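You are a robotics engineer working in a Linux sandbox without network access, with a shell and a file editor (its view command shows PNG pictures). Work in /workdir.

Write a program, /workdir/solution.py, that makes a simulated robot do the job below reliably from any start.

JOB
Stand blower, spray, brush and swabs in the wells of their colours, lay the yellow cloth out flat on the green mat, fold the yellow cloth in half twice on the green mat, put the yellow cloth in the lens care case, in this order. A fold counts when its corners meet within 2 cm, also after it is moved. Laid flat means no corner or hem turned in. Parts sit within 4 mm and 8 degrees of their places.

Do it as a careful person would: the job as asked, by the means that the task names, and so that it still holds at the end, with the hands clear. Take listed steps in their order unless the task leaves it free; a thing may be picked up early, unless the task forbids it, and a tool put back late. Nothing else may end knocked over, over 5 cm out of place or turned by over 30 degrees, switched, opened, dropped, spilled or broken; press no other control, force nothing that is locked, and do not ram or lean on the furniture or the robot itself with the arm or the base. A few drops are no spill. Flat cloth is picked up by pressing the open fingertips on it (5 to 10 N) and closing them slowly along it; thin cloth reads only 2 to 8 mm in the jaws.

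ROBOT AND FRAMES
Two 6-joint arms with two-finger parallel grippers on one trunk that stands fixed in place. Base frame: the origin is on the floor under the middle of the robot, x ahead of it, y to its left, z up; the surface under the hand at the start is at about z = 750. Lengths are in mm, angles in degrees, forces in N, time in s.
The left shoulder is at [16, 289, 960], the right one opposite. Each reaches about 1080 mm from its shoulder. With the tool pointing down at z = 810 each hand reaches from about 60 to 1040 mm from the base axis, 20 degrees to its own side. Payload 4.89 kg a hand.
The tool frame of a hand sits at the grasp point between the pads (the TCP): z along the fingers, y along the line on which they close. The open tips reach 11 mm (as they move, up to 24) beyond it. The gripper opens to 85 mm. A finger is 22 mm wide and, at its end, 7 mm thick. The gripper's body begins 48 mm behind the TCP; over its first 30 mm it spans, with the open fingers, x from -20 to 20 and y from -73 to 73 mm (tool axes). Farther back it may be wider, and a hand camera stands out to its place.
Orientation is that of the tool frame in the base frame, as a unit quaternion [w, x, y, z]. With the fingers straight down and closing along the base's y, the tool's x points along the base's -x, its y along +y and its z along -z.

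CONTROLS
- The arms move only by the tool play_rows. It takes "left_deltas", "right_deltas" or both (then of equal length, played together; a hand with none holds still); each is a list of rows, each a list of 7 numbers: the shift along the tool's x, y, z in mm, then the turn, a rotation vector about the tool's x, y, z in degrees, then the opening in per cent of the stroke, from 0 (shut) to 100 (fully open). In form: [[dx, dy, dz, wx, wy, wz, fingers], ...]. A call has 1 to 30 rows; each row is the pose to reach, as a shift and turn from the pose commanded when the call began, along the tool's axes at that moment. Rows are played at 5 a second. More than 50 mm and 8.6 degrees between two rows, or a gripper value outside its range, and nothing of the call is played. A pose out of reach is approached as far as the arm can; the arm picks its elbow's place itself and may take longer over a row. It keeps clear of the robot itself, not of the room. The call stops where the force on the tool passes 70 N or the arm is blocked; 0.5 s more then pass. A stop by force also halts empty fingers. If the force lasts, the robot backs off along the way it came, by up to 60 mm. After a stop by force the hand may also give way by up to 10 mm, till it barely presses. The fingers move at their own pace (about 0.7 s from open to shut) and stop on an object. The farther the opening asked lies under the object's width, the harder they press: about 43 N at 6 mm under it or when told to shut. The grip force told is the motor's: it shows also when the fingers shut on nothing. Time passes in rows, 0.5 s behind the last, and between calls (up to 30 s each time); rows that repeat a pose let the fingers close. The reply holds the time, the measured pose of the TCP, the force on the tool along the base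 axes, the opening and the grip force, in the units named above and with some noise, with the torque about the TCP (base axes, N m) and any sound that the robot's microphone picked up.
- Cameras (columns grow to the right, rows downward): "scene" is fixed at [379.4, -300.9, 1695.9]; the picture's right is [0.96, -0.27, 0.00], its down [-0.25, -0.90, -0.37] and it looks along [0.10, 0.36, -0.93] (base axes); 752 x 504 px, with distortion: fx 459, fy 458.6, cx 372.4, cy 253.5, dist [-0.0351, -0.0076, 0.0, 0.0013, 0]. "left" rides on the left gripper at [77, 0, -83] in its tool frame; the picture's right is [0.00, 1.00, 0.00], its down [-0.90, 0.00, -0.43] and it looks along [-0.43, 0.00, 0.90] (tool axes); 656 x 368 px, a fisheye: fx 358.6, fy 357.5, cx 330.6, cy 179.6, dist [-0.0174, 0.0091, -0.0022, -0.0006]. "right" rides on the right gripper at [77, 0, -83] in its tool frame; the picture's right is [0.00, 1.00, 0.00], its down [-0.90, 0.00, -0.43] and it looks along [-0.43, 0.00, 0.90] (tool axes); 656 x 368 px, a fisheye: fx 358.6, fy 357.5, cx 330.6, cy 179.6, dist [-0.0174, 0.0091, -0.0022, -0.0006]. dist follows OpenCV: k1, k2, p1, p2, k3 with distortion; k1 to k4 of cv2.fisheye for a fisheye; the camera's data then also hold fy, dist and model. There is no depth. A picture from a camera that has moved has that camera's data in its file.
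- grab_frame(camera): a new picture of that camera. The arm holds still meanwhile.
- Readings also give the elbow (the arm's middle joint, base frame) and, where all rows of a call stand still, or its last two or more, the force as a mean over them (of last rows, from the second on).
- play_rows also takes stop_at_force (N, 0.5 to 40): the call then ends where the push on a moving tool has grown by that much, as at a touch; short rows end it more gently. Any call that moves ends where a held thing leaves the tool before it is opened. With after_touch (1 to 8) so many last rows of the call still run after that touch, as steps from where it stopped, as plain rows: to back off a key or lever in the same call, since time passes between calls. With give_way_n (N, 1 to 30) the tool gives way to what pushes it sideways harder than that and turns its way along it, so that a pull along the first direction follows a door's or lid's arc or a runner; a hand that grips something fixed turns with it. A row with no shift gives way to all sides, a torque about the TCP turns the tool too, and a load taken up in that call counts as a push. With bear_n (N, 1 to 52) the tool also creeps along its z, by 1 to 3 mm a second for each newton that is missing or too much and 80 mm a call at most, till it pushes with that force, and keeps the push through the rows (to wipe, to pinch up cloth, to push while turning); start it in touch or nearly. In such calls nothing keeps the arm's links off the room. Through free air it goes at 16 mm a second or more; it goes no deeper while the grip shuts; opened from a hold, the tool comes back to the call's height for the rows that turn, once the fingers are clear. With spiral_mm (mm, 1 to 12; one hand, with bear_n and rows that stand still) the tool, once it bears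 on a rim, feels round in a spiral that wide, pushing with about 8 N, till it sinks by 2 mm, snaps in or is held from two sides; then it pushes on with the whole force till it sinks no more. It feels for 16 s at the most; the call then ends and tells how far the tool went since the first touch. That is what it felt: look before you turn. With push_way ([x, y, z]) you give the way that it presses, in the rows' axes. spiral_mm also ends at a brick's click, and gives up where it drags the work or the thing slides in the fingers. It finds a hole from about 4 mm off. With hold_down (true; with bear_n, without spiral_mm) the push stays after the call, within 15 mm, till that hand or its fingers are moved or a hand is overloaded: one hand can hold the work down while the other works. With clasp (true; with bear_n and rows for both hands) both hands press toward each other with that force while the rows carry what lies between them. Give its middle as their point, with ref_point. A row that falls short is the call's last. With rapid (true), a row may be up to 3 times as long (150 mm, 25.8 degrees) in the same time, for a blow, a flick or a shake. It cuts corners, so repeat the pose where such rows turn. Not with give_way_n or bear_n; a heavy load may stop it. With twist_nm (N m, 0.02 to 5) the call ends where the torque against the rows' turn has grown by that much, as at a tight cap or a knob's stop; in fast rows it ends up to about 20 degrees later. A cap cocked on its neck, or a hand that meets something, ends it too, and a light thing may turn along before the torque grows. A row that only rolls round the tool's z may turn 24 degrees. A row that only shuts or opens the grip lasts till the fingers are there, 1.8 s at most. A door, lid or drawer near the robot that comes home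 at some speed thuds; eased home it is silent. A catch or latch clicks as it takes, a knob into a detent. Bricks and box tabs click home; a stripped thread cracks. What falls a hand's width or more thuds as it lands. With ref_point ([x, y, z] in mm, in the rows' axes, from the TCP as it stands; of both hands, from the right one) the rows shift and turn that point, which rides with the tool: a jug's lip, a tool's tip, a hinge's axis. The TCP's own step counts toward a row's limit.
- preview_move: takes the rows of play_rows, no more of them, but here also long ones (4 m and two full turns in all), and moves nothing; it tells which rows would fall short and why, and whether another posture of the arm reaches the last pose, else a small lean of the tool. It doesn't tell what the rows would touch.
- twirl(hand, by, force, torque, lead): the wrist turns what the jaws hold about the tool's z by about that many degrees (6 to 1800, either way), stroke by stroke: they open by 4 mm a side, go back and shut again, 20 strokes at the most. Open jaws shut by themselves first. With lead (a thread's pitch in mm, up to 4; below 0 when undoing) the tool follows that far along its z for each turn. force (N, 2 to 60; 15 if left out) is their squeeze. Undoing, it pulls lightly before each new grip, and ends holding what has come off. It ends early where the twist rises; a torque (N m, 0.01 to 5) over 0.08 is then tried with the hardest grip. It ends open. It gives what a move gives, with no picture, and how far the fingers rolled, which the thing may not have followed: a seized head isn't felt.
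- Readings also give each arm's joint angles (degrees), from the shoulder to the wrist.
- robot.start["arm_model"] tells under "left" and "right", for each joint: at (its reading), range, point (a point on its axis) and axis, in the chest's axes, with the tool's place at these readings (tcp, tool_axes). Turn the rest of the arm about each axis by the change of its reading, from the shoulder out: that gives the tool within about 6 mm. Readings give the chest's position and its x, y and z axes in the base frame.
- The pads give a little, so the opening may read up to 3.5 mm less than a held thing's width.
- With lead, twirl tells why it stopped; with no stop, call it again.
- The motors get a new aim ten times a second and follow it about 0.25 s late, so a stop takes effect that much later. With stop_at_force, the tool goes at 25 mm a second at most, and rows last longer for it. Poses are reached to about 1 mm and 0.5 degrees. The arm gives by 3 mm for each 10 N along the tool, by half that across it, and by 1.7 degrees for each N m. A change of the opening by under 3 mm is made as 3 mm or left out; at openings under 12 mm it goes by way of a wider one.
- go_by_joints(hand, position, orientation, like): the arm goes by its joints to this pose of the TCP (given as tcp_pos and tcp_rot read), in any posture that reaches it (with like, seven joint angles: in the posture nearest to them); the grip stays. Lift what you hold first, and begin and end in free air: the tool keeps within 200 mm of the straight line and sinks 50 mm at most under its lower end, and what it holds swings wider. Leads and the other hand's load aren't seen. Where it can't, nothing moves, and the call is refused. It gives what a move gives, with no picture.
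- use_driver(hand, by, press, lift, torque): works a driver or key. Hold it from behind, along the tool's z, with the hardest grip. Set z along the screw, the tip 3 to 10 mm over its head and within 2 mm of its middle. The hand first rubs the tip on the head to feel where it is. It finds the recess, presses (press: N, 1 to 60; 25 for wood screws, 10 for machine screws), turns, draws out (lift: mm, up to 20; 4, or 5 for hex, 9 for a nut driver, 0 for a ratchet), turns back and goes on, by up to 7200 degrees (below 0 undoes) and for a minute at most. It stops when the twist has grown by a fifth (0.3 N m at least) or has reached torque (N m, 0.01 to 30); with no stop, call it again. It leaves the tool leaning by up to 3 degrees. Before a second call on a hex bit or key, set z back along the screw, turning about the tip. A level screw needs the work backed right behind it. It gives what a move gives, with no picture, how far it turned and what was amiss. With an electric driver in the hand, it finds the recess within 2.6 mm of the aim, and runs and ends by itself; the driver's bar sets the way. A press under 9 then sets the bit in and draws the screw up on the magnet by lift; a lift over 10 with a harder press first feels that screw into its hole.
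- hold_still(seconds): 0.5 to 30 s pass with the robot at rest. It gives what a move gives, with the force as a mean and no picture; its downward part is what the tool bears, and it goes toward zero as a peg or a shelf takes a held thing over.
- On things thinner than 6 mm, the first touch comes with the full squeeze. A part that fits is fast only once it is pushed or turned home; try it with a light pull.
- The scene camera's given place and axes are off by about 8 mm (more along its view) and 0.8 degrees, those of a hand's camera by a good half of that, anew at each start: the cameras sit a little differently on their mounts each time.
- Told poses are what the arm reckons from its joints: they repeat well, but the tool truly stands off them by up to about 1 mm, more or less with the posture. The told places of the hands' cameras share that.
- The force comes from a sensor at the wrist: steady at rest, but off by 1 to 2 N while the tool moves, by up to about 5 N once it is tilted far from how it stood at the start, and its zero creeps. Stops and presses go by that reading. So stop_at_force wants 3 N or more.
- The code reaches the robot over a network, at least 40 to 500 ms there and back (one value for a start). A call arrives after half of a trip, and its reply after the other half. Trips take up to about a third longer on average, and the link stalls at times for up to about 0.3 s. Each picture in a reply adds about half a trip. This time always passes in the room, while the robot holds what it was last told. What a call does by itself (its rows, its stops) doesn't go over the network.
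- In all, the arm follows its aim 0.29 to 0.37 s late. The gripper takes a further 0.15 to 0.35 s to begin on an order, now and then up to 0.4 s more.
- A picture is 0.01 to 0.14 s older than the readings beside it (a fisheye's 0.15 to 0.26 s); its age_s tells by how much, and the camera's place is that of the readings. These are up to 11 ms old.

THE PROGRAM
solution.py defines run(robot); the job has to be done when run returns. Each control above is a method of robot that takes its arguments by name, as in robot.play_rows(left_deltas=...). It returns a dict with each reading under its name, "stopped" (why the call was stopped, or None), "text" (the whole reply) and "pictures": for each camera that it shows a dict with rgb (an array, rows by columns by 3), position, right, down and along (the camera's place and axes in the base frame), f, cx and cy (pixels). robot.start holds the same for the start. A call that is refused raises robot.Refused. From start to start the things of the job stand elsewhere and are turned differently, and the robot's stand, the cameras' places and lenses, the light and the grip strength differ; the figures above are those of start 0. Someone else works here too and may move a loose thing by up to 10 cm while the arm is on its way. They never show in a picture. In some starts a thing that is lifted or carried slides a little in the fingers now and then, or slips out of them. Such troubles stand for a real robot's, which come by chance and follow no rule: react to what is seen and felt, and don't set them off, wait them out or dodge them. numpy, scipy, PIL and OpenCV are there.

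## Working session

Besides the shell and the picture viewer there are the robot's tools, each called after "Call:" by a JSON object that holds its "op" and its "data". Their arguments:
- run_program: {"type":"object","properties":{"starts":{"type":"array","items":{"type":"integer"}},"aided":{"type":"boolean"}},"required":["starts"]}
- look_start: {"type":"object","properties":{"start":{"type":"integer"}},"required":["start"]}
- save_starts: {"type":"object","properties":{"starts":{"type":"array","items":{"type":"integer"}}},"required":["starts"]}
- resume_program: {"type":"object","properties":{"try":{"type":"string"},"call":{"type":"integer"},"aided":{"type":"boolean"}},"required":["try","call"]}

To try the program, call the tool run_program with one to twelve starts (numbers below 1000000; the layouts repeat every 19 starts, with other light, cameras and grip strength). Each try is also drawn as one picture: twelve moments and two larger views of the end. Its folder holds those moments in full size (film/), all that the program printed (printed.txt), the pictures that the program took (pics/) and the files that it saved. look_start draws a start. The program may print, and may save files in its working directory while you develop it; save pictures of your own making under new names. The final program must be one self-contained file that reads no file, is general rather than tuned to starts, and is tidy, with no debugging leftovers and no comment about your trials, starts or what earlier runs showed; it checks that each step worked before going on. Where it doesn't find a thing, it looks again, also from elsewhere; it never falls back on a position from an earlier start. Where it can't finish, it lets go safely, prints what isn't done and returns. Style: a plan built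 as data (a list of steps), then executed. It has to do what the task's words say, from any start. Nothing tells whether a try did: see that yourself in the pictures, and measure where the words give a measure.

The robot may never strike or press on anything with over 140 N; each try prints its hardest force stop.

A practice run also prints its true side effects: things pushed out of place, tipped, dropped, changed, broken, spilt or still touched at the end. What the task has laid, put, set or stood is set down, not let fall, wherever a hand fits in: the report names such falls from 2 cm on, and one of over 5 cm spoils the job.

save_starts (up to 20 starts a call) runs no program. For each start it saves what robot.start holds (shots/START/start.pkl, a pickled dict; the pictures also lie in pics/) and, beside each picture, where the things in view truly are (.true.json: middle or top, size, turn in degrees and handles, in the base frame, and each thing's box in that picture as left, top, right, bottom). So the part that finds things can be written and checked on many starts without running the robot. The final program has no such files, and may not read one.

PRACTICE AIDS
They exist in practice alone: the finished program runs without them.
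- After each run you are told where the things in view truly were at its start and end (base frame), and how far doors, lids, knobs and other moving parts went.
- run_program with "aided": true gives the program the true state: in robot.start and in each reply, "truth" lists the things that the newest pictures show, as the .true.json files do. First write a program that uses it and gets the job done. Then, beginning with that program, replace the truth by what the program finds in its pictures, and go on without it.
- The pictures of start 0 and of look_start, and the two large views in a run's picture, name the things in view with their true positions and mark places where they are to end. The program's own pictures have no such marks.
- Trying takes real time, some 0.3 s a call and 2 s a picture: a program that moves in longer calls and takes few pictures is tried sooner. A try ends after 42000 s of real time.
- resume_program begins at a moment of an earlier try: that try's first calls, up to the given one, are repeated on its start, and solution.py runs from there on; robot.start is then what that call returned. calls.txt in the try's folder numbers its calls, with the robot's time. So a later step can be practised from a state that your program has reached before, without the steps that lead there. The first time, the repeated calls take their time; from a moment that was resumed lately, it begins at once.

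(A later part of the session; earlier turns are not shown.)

```bash
cd /workdir; cat dev/src/20_vision.py
```

```text
# ---------------------------------------------------------------- colours

# Hue range (0 to 180, may wrap), least saturation, least brightness.
COLOURS = {
    'wood': (170, 15, 45, 30),
    'orange': (5, 18, 120, 70),
    'yellow': (18, 36, 70, 45),
    'green': (40, 88, 70, 25),
    'blue': (98, 120, 80, 35),
    'purple': (128, 165, 70, 30),
}


def is_colour(rgb, name):
    low, high, saturation, brightness = COLOURS[name]
    h, s, v = cv2.split(cv2.cvtColor(rgb, cv2.COLOR_RGB2HSV))
    hue = (h >= low) & (h <= high) if low < high else (h >= low) | (h <= high)
    return hue & (s >= saturation) & (v >= brightness)


def ramp(x, low, high):
    return np.clip((x - low) / (high - low), 0, 1).astype(np.float32)


def likeness(rgb, name):
    """How much each pixel looks like the paint of an item or of its well, 0 to 1."""
    soft = cv2.GaussianBlur(rgb, (0, 0), 0.7)
    r, g, b = np.moveaxis(soft.astype(np.float32) + 4, -1, 0)
    top = np.maximum(np.maximum(r, g), b)
    colourless = ramp((top - np.minimum(np.minimum(r, g), b)) / top, 0.42, 0.25)
    if name == 'plain':
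        return colourless
    if name == 'dark':
        return ramp(r / np.median(r), 0.75, 0.45)
    if name == 'orange':
        wood = np.percentile(np.append((g / b)[is_colour(soft, 'wood')], 1.15), 25)
        return is_colour(soft, name) * ramp((g - b) / top, 0.15, 0.27) * ramp(g / b / wood, 1.3, 1.75)
    if name == 'green':
        return is_colour(soft, name) * ramp(b / g, 0.67, 0.57)
    return is_colour(soft, name).astype(np.float32)


def largest_patch(mask):
    labels, count = ndimage.label(mask)
    return labels == 1 + np.argmax(np.bincount(labels.ravel())[1:]) if count else mask


def climb(score, start, steps):
    """The nearest maximum of a score."""
    start = np.asarray(start, float)
    found = minimize(lambda x: -score(x), start, method='Nelder-Mead',
                     options={'initial_simplex': np.vstack([start, start + np.diag(steps)]),
                              'xatol': 0.03, 'fatol': 1e-4})
    return found.x, -found.fun


def grid(*ranges):
    """All combinations of (half width, step) offsets."""
    axes = [np.arange(-half, half + step / 2, step) for half, step in ranges]
    return np.stack(np.meshgrid(*axes, indexing='ij'), -1).reshape(-1, len(axes))


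# ---------------------------------------------------------------- the mat

MAT_SIZE = np.array([296.0, 320.0])
Spot = namedtuple('Spot', 'middle angle')


def find_mat(views, near, half):
    """The mat, placed by its near, far and right edges; the case may cover its left part."""
    plans = [Plan(view, near, half, MAT_Z, 2.0) for view in views]
    green = np.any([is_colour(p.rgb, 'green') & p.seen for p in plans], axis=0)
    patch = largest_patch(ndimage.binary_opening(green, np.ones((9, 9))))
    if patch.sum() * 4 < 0.3 * MAT_SIZE.prod():
        return None
    points = plans[0].xy[patch & ~ndimage.binary_erosion(patch)]
    angle = min(np.arange(-20, 20.1, 0.25),
                key=lambda a: np.ptp(turned(points, -a)[:, 0]) - np.percentile(turned(points - points.mean(0), -a)[:, 1], 1)
                + np.percentile(turned(points - points.mean(0), -a)[:, 1], 12))
    x, y = turned(points, -angle).T
    if abs(np.ptp(x) - MAT_SIZE[0]) > 25:
        return None
    middle = [(x.min() + x.max()) / 2, np.percentile(y, 6) - 1 + MAT_SIZE[1] / 2]
    return Spot(turned(middle, angle), float(angle))


# ---------------------------------------------------------------- the items

# parts: (colour, [(height, radius), ...]) from the foot up; well: place in the case's own axes.
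Item = namedtuple('Item', 'name colour parts width grip_height well well_radius')
ITEMS = (
    Item('blower', 'orange', [('orange', [(0, 17), (20, 17), (32, 22), (52, 22), (68, 8)]),
                              ('dark', [(68, 6.5), (98, 2)])], 44, 56, (-68, 98.3), 20),
    Item('spray', 'blue', [('blue', [(0, 15), (58, 15)]),
                           ('plain', [(58, 9), (68, 9), (68.1, 6.5), (83, 6.5)])], 30, 53, (-18, 98.3), 18),
    Item('brush', 'green', [('green', [(0, 11), (48, 11)]), (None, [(48, 8.5), (60, 8.5)]),
                            ('plain', [(60, 8), (78, 11.5), (88, 6)])], 22, 50, (27, 98.3), 14),
    Item('swabs', 'purple', [('purple', [(0, 13), (62, 13)]),
                             ('plain', [(62, 14), (74, 14)])], 28, 58, (71, 98.3), 16),
)
CIRCLE = np.array([unit(a) for a in range(0, 360, 6)])


def item_height(item):
    return item.parts[-1][1][-1][0]


def slices(item):
    """Height, radius and part number of thin slices of an item."""
    rows = []
    for number, (_, profile) in enumerate(item.parts):
        heights, radii = np.array(profile, float).T
        for h in np.linspace(heights[0], heights[-1], int(np.ptp(heights) / 2) + 1):
            rows.append((h, np.interp(h, heights, radii), number))
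    return np.array(rows).T


def discs(item, eye, foot):
    """An upright item's slices as the eye throws them on the level of its foot."""
    heights, radii, numbers = slices(item)
    gain = (eye[2] - foot[2]) / (eye[2] - foot[2] - heights)
    return eye[:2] + (foot[:2] - eye[:2]) * gain[:, None], radii * gain, numbers.astype(int)


def outline(middles, radii):
    """Points and outward normals round a union of discs."""
    points = middles[:, None] + radii[:, None, None] * CIRCLE
    depth = (radii - norm(points[:, :, None] - middles)).max(axis=2)
    points, normals = points[depth < 0.02], np.broadcast_to(CIRCLE, points.shape)[depth < 0.02]
    _, keep = np.unique(np.round(points / 2.5), axis=0, return_index=True)
    return points[keep], normals[keep]


def item_scores(view, item, feet):
    """For each foot place, how well the colours show the item upright there; and the share of it in view."""
    feet = np.asarray(feet, float)
    maps = {c: likeness(view.rgb, c) for c, _ in item.parts if c}
    clear = (view.clear * ~is_colour(view.rgb, 'yellow')).astype(np.float32)
    away = feet[:, :2] - view.eye[:2]
    distances = norm(away)
    along = away / np.maximum(distances, 1e-6)[:, None]
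    across = along[:, ::-1] * [-1, 1]
    scores, shares = np.zeros(len(feet)), np.zeros(len(feet))
    bands = np.round(distances / 20)
    for band in np.unique(bands):
        chosen = np.flatnonzero(bands == band)
        foot = at(view.eye[:2] + [distances[chosen].mean(), 0], feet[0, 2])
        middles, radii, numbers = discs(item, view.eye, foot)
        middles = middles - foot[:2]
        rim, normals = outline(middles, radii)
        cells = grid((2 * radii.max() + middles[-1, 0], 3.0), (radii.max(), 3.0))
        inside = norm(cells[:, None] - middles) < radii
        owner = np.where(inside, numbers, -1).max(axis=1)

        def mean_of(image, local, most):
            local = local[np.linspace(0, len(local) - 1, min(most, len(local))).astype(int)]
            xy = (feet[chosen, None, :2] + local[:, :1] * along[chosen, None] + local[:, 1:] * across[chosen, None])
            points = np.dstack([xy, np.full(xy.shape[:2], feet[0, 2])])
            seen = view.sample(clear, points)
            return (view.sample(image, points) * seen).sum(axis=1) / np.maximum(seen.sum(axis=1), 1), seen.mean(axis=1)

        body = cells[owner == 0] if (owner == 0).sum() > 5 else rim
        head_colour = item.parts[-1][0]
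        in_body, share = mean_of(maps[item.colour], body, 50)
        round_body, _ = mean_of(maps[item.colour], rim + 4 * normals, 40)
        in_head, _ = mean_of(maps[head_colour], cells[owner == len(item.parts) - 1], 25)
        scores[chosen] = (in_body - round_body) * (0.4 + 0.6 * in_head)
        shares[chosen] = share
    return scores, shares


def edge_score(view, item, foot):
    """A score of the sideways shift of an upright item: the colour step across its outline."""
    plan = Plan(view, foot, 230, foot[2], 0.75)
    logs = np.log(cv2.GaussianBlur(plan.rgb.astype(np.float32), (0, 0), 0.8) + 12)
    layers = [logs[..., 1] * 0.7, (logs[..., 0] - logs[..., 1]) * 1.5, (logs[..., 1] - logs[..., 2]) * 1.5]
    middles, radii, _ = discs(item, view.eye, foot)
    rim, normals = outline(middles, radii)
    nearest = np.abs(norm(rim[:, None] - middles) - radii).argmin(axis=1)
    gain = (radii / slices(item)[1])[nearest, None]
    keep = plan.read(ndimage.binary_erosion(plan.seen, iterations=6) * 1.0, rim) > 0.9
    rim, normals, gain = rim[keep], normals[keep], gain[keep]

    def score(shift):
        points = rim + gain * np.asarray(shift)[..., None, :]
        steps = [plan.read(layer, points + 1.2 * normals) - plan.read(layer, points - 1.2 * normals) for layer in layers]
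        return np.sqrt(np.sqrt(np.square(steps).sum(axis=0))).sum(axis=-1) / 60
    return score


def find_item(views, item, near, half, level=TABLE_Z, exclude=None):
    """Where an item stands upright, or None."""
    def best_of(places):
        feet = np.column_stack([places, np.full(len(places), level)])
        scores, shares = np.moveaxis(np.array([item_scores(v, item, feet) for v in views]), 1, 0)
        weights = ramp(shares, 0.3, 0.7)
        total = (scores * weights).sum(axis=0) / np.maximum(weights.sum(axis=0), 1)
        return places[total.argmax()], total.max()

    places = np.asarray(near) + grid((half, 4.0), (half, 4.0))
    if exclude is not None:
        places = places[~exclude(places)]
    place, score = best_of(places)
    place, score = best_of(place + grid((6, 1.0), (6, 1.0)))
    note('item', item.name, place, score)
    if score < 0.25:
        return None
    edges = [edge_score(v, item, at(place, level)) for v in views]
    shifts = grid((4, 1.0), (4, 1.0))
    start = shifts[sum(edge(shifts) for edge in edges).argmax()]
    return place + climb(lambda x: sum(edge(x) for edge in edges), start, [0.5, 0.5])[0]


# ---------------------------------------------------------------- the case

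CASE_SIZE = np.array([200.0, 275.0])
CASE_TOP_Z, WELL_TOP_Z, CASE_FLOOR_Z = 779.0, 772.0, 755.0
TRAY_MIDDLE, TRAY_SIZE = np.array([0.0, -38.0]), np.array([194.0, 193.0])
CASE_WALLS = [((-98.5, -136), (-98.5, 136)), ((98.5, -136), (98.5, 136)), ((-98.5, -136), (98.5, -136)),
              ((-98.5, 136), (98.5, 136)), ((-98.5, 60), (98.5, 60))]


def on_case(case, local):
    return case.middle + turned(local, case.angle)


def ridge_score(view, points, normals, z, width):
    """A score of the case's place: how much brighter than their sides the given thin rims are."""
    image = np.log(cv2.GaussianBlur(view.rgb.astype(np.float32).sum(axis=2), (0, 0), 0.8) + 30)
    local = points + np.array([0, -width, width])[:, None, None] * normals
    clear = cv2.erode(view.clear, np.ones((5, 5)), borderValue=0)

    def score(x):
        xy = turned(local, x[2]) + x[:2]
        uv = view.project(np.dstack([xy, np.full(xy.shape[:2], z + (x[3] if len(x) > 3 else 0))]))
        index = [uv[..., 1], uv[..., 0]]
        rim, one, other = ndimage.map_coordinates(image, index, order=1, mode='nearest')
        seen = ndimage.map_coordinates(clear, index, order=0).all(axis=0)
        return (np.tanh(2 * rim - one - other) * seen).sum() / len(points)
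    return score


def wall_score(view):
    points = np.concatenate([np.linspace(a, b, 40) for a, b in CASE_WALLS])
    normals = np.concatenate([[(1, 0) if a[0] == b[0] else (0, 1)] * 40 for a, b in CASE_WALLS])
    return ridge_score(view, points, normals, CASE_TOP_Z, 3.5)


def ring_score(view, items):
    points = np.concatenate([item.well + item.well_radius * CIRCLE for item in items])
    return ridge_score(view, points, np.concatenate([CIRCLE] * len(items)), WELL_TOP_Z, 2.6)


def find_case(views, near, half):
    """The case, by its grey shape and the colours of its wells, then by the rims of its walls."""
    step = 4.0
    plans = [Plan(view, near, half + 200, WELL_TOP_Z + 4, step / 2) for view in views]
    seen = np.maximum(sum(p.seen.astype(np.float32) for p in plans), 1)

    def merged(maps, size):
        return cv2.blur(sum(m * p.seen for m, p in zip(maps, plans)).astype(np.float32) / seen, (size, size))

    grey = merged([2 * likeness(p.rgb, 'plain') - 1 for p in plans], 5)
    paints = [merged([likeness(p.rgb, item.colour) for p in plans], 19) for item in ITEMS]
    body = grid((88, 44), (125, 25))
    body = body[body[:, 1] < 60]
    edge = np.concatenate([np.linspace(a, b, 6, endpoint=False) for a, b in
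                           zip(box_corners(0, CASE_SIZE + 34), np.roll(box_corners(0, CASE_SIZE + 34), 1, axis=0))])
    margin, size = int(200 / (step / 2)), len(grey)

    def shifted(image, local, angle):
        rows, cols = np.round(turned(local, angle) / (step / 2)).astype(int) + margin
        return image[rows:rows + size - 2 * margin:2, cols:cols + size - 2 * margin:2]

    best = (-np.inf, None)
    for angle in np.arange(0, 360, 4.0):
        shape = (sum(shifted(grey, p, angle) for p in body) / len(body)
                 - sum(shifted(grey, p, angle) for p in edge) / len(edge))
        colour = sum(np.minimum(shifted(paint, item.well, angle), 0.3) for paint, item in zip(paints, ITEMS))
        total = (shape + colour) * (colour > 0.35)
        index = np.unravel_index(total.argmax(), total.shape)
        if total[index] > best[0]:
            best = (total[index], np.array([*plans[0].xy[margin + 2 * index[0], margin + 2 * index[1]], angle]))
    if best[0] < 1.2:
        return None
    rims = [score for view in views for score in (wall_score(view), ring_score(view, ITEMS))]

    def score(x):
        return sum(rim(x) for rim in rims) / len(views)

    guess = best[1]
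    for offsets in (grid((24, 3), (9, 3), (3, 1.5)), grid((3, 1), (3, 1), (1.5, 0.5))):
        guess = max(guess + np.column_stack([turned(offsets[:, :2], guess[2]), offsets[:, 2]]), key=score)
    guess, height = climb(score, guess, [0.5, 0.5, 0.3])
    note('case', guess, best[0], height)
    return Spot(guess[:2], wrap(guess[2])) if height > 0.15 else None


def find_well(view, case, item, empty):
    """From close by: the case as its bright rims show it, set by the item's own well; None if they are elsewhere."""
    rings, walls, own = ring_score(view, empty), wall_score(view), ring_score(view, [item])
    guess = np.array([*case.middle, case.angle])
    guess = max(guess + grid((6, 1), (6, 1), (0, 1)), key=lambda x: rings(x) + walls(x))
    guess, _ = climb(lambda x: rings(x) + walls(x), [*guess, 0], [0.5, 0.5, 0.3, 1.0])
    shift, height = climb(lambda x: own([*(guess[:2] + x), *guess[2:]]), [0, 0], [0.4, 0.4])
    note('well', guess, shift, height)
    return Spot(guess[:2] + shift, wrap(guess[2])) if height > 0.25 and norm(shift) < 2.5 else None


# ---------------------------------------------------------------- items in any pose

UP = np.array([0.0, 0.0, 1.0])
Sight = namedtuple('Sight', 'foot axis')     # axis: the way from the foot to the head


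def tilt_of(axis):
    return float(np.degrees(np.arccos(np.clip(axis[2], -1, 1))))


def swung(axis, by):
    """An axis swung about two directions across it, by degrees."""
    across = np.linalg.svd(axis[None])[2][1:]
    return Rot.from_rotvec(np.asarray(by) @ across, degrees=True).apply(axis)


def hull(pixels):
    return cv2.convexHull(np.int32(pixels.reshape(-1, 2) * 8))


def paint_of(view, item, case):
    """How much each pixel shows an item's paint, and where that can be told: not behind fingers or cloth, nor at its well."""
    telling = view.clear * ~is_colour(view.rgb, 'yellow')
    rim = on_case(case, item.well + (item.well_radius + 3) * CIRCLE)
    well = view.project([[at(xy, z) for xy in rim] for z in (CASE_FLOOR_Z, WELL_TOP_Z + 1)])
    if well.min() > -999:
        cv2.fillConvexPoly(telling, hull(well), 0, shift=3)
    return likeness(view.rgb, item.colour) * telling, telling


def paint_places(views, item, case, near):
    """The middles of patches of an item's colour and size, the nearest first."""
    places = []
    for view in views:
        plan = Plan(view, near, 600, TABLE_Z + 25, 3.0)
        paint = view.sample(paint_of(view, item, case)[0], np.dstack([plan.xy, np.full(plan.seen.shape, plan.z)]))
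        count, _, stats, middles = cv2.connectedComponentsWithStats(np.uint8(ndimage.binary_opening(paint > 0.5, np.ones((3, 3)))))
        for area, place in zip(stats[1:, cv2.CC_STAT_AREA] * 9, plan.place(middles[1:])):
            if 200 < area < 6000 and all(norm(place - known) > 45 for known in places):
                places.append(place)
    return sorted(places, key=lambda place: norm(place - near))


class Patch:
    """The patch of an item's colour that a view shows round a point, to compare with drawings of the item."""

    def __init__(self, view, item, point, case):
        self.view = view
        paint, self.telling = paint_of(view, item, case)
        labels = ndimage.label(ndimage.binary_opening(paint > 0.4, np.ones((3, 3))))[0]
        uv = view.project(point + grid((24, 4), (24, 4), (0, 1))).round().astype(int)
        met = np.unique(ndimage.map_coordinates(labels, uv.T[::-1], order=0))
        self.paint = paint * ndimage.binary_dilation(np.isin(labels, met[met > 0]), iterations=2)
        self.area = self.paint.sum()
        knots = np.array([(*knot, number) for number, (_, profile) in enumerate(item.parts, 1) for knot in profile])
        self.heights, self.radii, self.numbers = knots.T
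        self.pieces = np.flatnonzero(np.diff(self.numbers) == 0)

    def drawing(self, sight):
        """A window of the picture, and the number of the part that each of its pixels would show."""
        middles = sight.foot + self.heights[:, None] * sight.axis
        uv = self.view.project(middles[:, None] + self.radii[:, None, None] * (CIRCLE[::3] @ np.linalg.svd(sight.axis[None])[2][1:]))
        low, high = (np.int32(np.clip(edge, 0, self.paint.shape[::-1])) for edge in (uv.min(axis=(0, 1)) - 8, uv.max(axis=(0, 1)) + 8))
        parts = np.zeros(np.maximum(high - low, 0)[::-1], np.uint8)
        for k in self.pieces[::1 if (self.view.eye - middles[1]) @ sight.axis > 0 else -1] if parts.size else []:
            cv2.fillConvexPoly(parts, hull(uv[k:k + 2] - low), int(self.numbers[k]), shift=3)
        return np.s_[low[1]:high[1], low[0]:high[0]], parts

    def overlap(self, sight):
        """The share that the patch and the drawn body have in common."""
        window, parts = self.drawing(sight)
        body = (parts == 1) & (self.telling[window] > 0)
        common = self.paint[window][body].sum()
        return common / max(body.sum() + (self.paint[window].sum() * 3 + self.area) / 4 - common, 1)

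    def head_contrast(self, sight):
        """How much the place of the drawn head differs from what is round it, 0 to 1."""
        window, parts = self.drawing(sight)
        head = (parts > 1) & (self.telling[window] > 0)
        beside = ndimage.binary_dilation(head, iterations=6) & ~ndimage.binary_dilation(parts > 0, iterations=2)
        if head.sum() < 10 or beside.sum() < 10:
            return 0.0
        logs = np.log(self.view.rgb[window] + 20.0)
        return np.minimum(norm(logs[head][:, None] - logs[beside][::4]).min(axis=1) * 3, 1).mean()

    def pixels(self):
        return np.argwhere(self.paint > 0.5)[:, ::-1]


def fit_item(views, item, near, case):
    """How an item stands or lies, from views at some distance from each other; None if it is not there."""
    patches = [Patch(view, item, at(near, TABLE_Z + 25), case) for view in views]
    if min(patch.area for patch in patches) < 100:
        return None
    height = min(np.arange(TABLE_Z + 8, TABLE_Z + 70, 2),
                 key=lambda z: np.ptp([p.view.on_level(p.pixels().mean(axis=0), z)[0] for p in patches], axis=0).sum())
    middle, way = line_through(np.concatenate([p.view.on_level(p.pixels()[::5], height) for p in patches]))
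    fits = []
    for seed in (UP, at(way, 0), at(-way, 0)):
        def sight(x):
            axis = swung(seed, x[3:])
            return Sight(x[:3] - axis * item.parts[0][1][-1][0] / 2, axis)

        best = [*middle, height, 0, 0]
        for scale in (1.0, 0.4):
            best, overlap = climb(lambda x: np.mean([p.overlap(sight(x)) for p in patches]), best, scale * np.array([4, 4, 4, 15, 15]))
        fits.append((overlap + 0.3 * np.mean([p.head_contrast(sight(best)) for p in patches]), overlap, sight(best)))
    note('fits', [(round(float(f[0]), 2), round(float(f[1]), 2), f[2].foot.round(), f[2].axis.round(2)) for f in fits])
    _, overlap, found = max(fits, key=lambda fit: fit[0])
    return found if overlap > 0.55 else None


def stands_at(view, item, foot, case, tilt):
    """Whether a view shows an item on a place, upright within an angle."""
    patch = Patch(view, item, foot + 38 * UP, case)

    def overlap(x):
        return patch.overlap(Sight(foot + at(x[2:], 0), swung(UP, x[:2]))) - 0.004 * norm(x[2:]) ** 2

    best, share = climb(overlap, np.zeros(4), [4, 4, 1, 1])
    note('stands', item.name, norm(best[:2]), best[2:], share)
    return share > 0.5 and norm(best[:2]) < tilt


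def slid_by(view, item, foot, case):
    """How far a held item has slid down from where its foot should be; None if it is far down or askew."""
    patch = Patch(view, item, foot + 30 * UP, case)
    overlap, slide = max((patch.overlap(Sight(foot - slide * UP, UP)), slide) for slide in range(-3, 20))
    note('slid', item.name, slide, overlap)
    return slide if overlap > 0.6 and slide < 12 else None


# ---------------------------------------------------------------- the cloth

CLOTH_SIDE = 246.0
SPACING = 2.0       # between the points of an outline

# inward: heading of the bisector into the cloth; rise: how far two views of it differ, nil where it lies flat.
Corner = namedtuple('Corner', 'tip inward angle rise index')
# outline: anticlockwise from above; middle, size, angle: the smallest rectangle round it.
Cloth = namedtuple('Cloth', 'outline corners area middle size angle')


def cross(a, b):
    return a[..., 0] * b[..., 1] - a[..., 1] * b[..., 0]


def area_of(outline):
    return cross(outline, np.roll(outline, -1, axis=0)).sum() / 2


def line_through(points):
    """A point and the direction of the best line through points."""
    middle = points.mean(axis=0)
    way = np.linalg.svd(points - middle, full_matrices=False)[2][0]
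    return middle, way * np.sign(way @ (points[-1] - points[0]))


def meeting(a, b):
    return a[0] + a[1] * cross(b[0] - a[0], b[1]) / cross(a[1], b[1])


def yellow_patch(plan):
    yellow = ndimage.binary_opening(is_colour(cv2.GaussianBlur(plan.rgb, (0, 0), 0.8), 'yellow'), np.ones((3, 3)))
    return ndimage.binary_fill_holes(largest_patch(yellow & plan.seen))


def outline_of(plan, patch):
    contours, _ = cv2.findContours(patch.astype(np.uint8), cv2.RETR_EXTERNAL, cv2.CHAIN_APPROX_NONE)
    points = ndimage.gaussian_filter1d(plan.place(contours[0][:, 0]), 1.5, axis=0, mode='wrap')
    points = points if area_of(points) > 0 else points[::-1]
    points = np.vstack([points, points[:1]])
    along = np.concatenate([[0], np.cumsum(norm(np.diff(points, axis=0)))])
    return np.column_stack([np.interp(np.arange(0, along[-1], SPACING), along, c) for c in points.T])


def corners_of(outline, rises):
    """The pointed places of an outline."""
    before, after = outline - np.roll(outline, 9, axis=0), np.roll(outline, -9, axis=0) - outline
    turns = np.degrees(np.arctan2(cross(before, after), (before * after).sum(axis=1)))
    rises = ndimage.uniform_filter1d(rises, 31, mode='wrap')
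    corners = []
    for index in np.flatnonzero((turns > 35) & (turns == ndimage.maximum_filter1d(turns, 15, mode='wrap'))):
        one, two = (line_through(outline.take(index + way * np.arange(2, 17), axis=0, mode='wrap')) for way in (1, -1))
        angle = wrap(heading(two[1]) - heading(one[1]), 180)
        if 20 < angle < 150:
            tip = meeting(one, two)
            tip = tip if norm(tip - outline[index]) < 5 else outline[index]
            corners.append(Corner(tip, heading(one[1]) + angle / 2, angle, rises[index], index))
    return corners


def find_cloth(views, near, level=MAT_Z, whole=True, half=300):
    """The cloth as far as the views agree on it; with `whole`, None unless each shows all of it."""
    plans = [Plan(view, near, half, level + 2) for view in views]
    patches = [yellow_patch(plan) for plan in plans]
    if whole and any((patch & ~ndimage.binary_erosion(plan.seen, iterations=3)).any() for plan, patch in zip(plans, patches)):
        return None
    common = largest_patch(np.all(patches, axis=0))
    if common.sum() < 3000:
        return None
    outline = outline_of(plans[0], common)
    rises = plans[0].read(ndimage.distance_transform_edt(np.any(patches, axis=0)), outline) - 1
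    middle, size, angle = cv2.minAreaRect(outline.astype(np.float32))
    size = size[::-1] if abs(wrap(angle, 0, 180)) > 45 else size
    return Cloth(outline, corners_of(outline, rises), common.sum(), np.array(middle), np.array(size), wrap(angle, 0, 90))


def corner_near(cloth, xy, within):
    corners = [c for c in (cloth.corners if cloth else []) if norm(c.tip - xy) < within]
    return min(corners, key=lambda c: norm(c.tip - xy), default=None)


def is_flat(cloth, allowance):
    """Four square corners, a full side apart: no corner or hem is turned in. Ripples may take an allowance off a side."""
    tips = np.array([c.tip for c in cloth.corners if abs(c.angle - 90) < 12 + allowance]).reshape(-1, 2)
    short = 8 + min(allowance, 8)
    return (len(tips) == 4 and np.abs(norm(tips - np.roll(tips, 1, axis=0)) - CLOTH_SIDE).max() < short
            and cloth.area > CLOTH_SIDE * (CLOTH_SIDE - short + 2))
```

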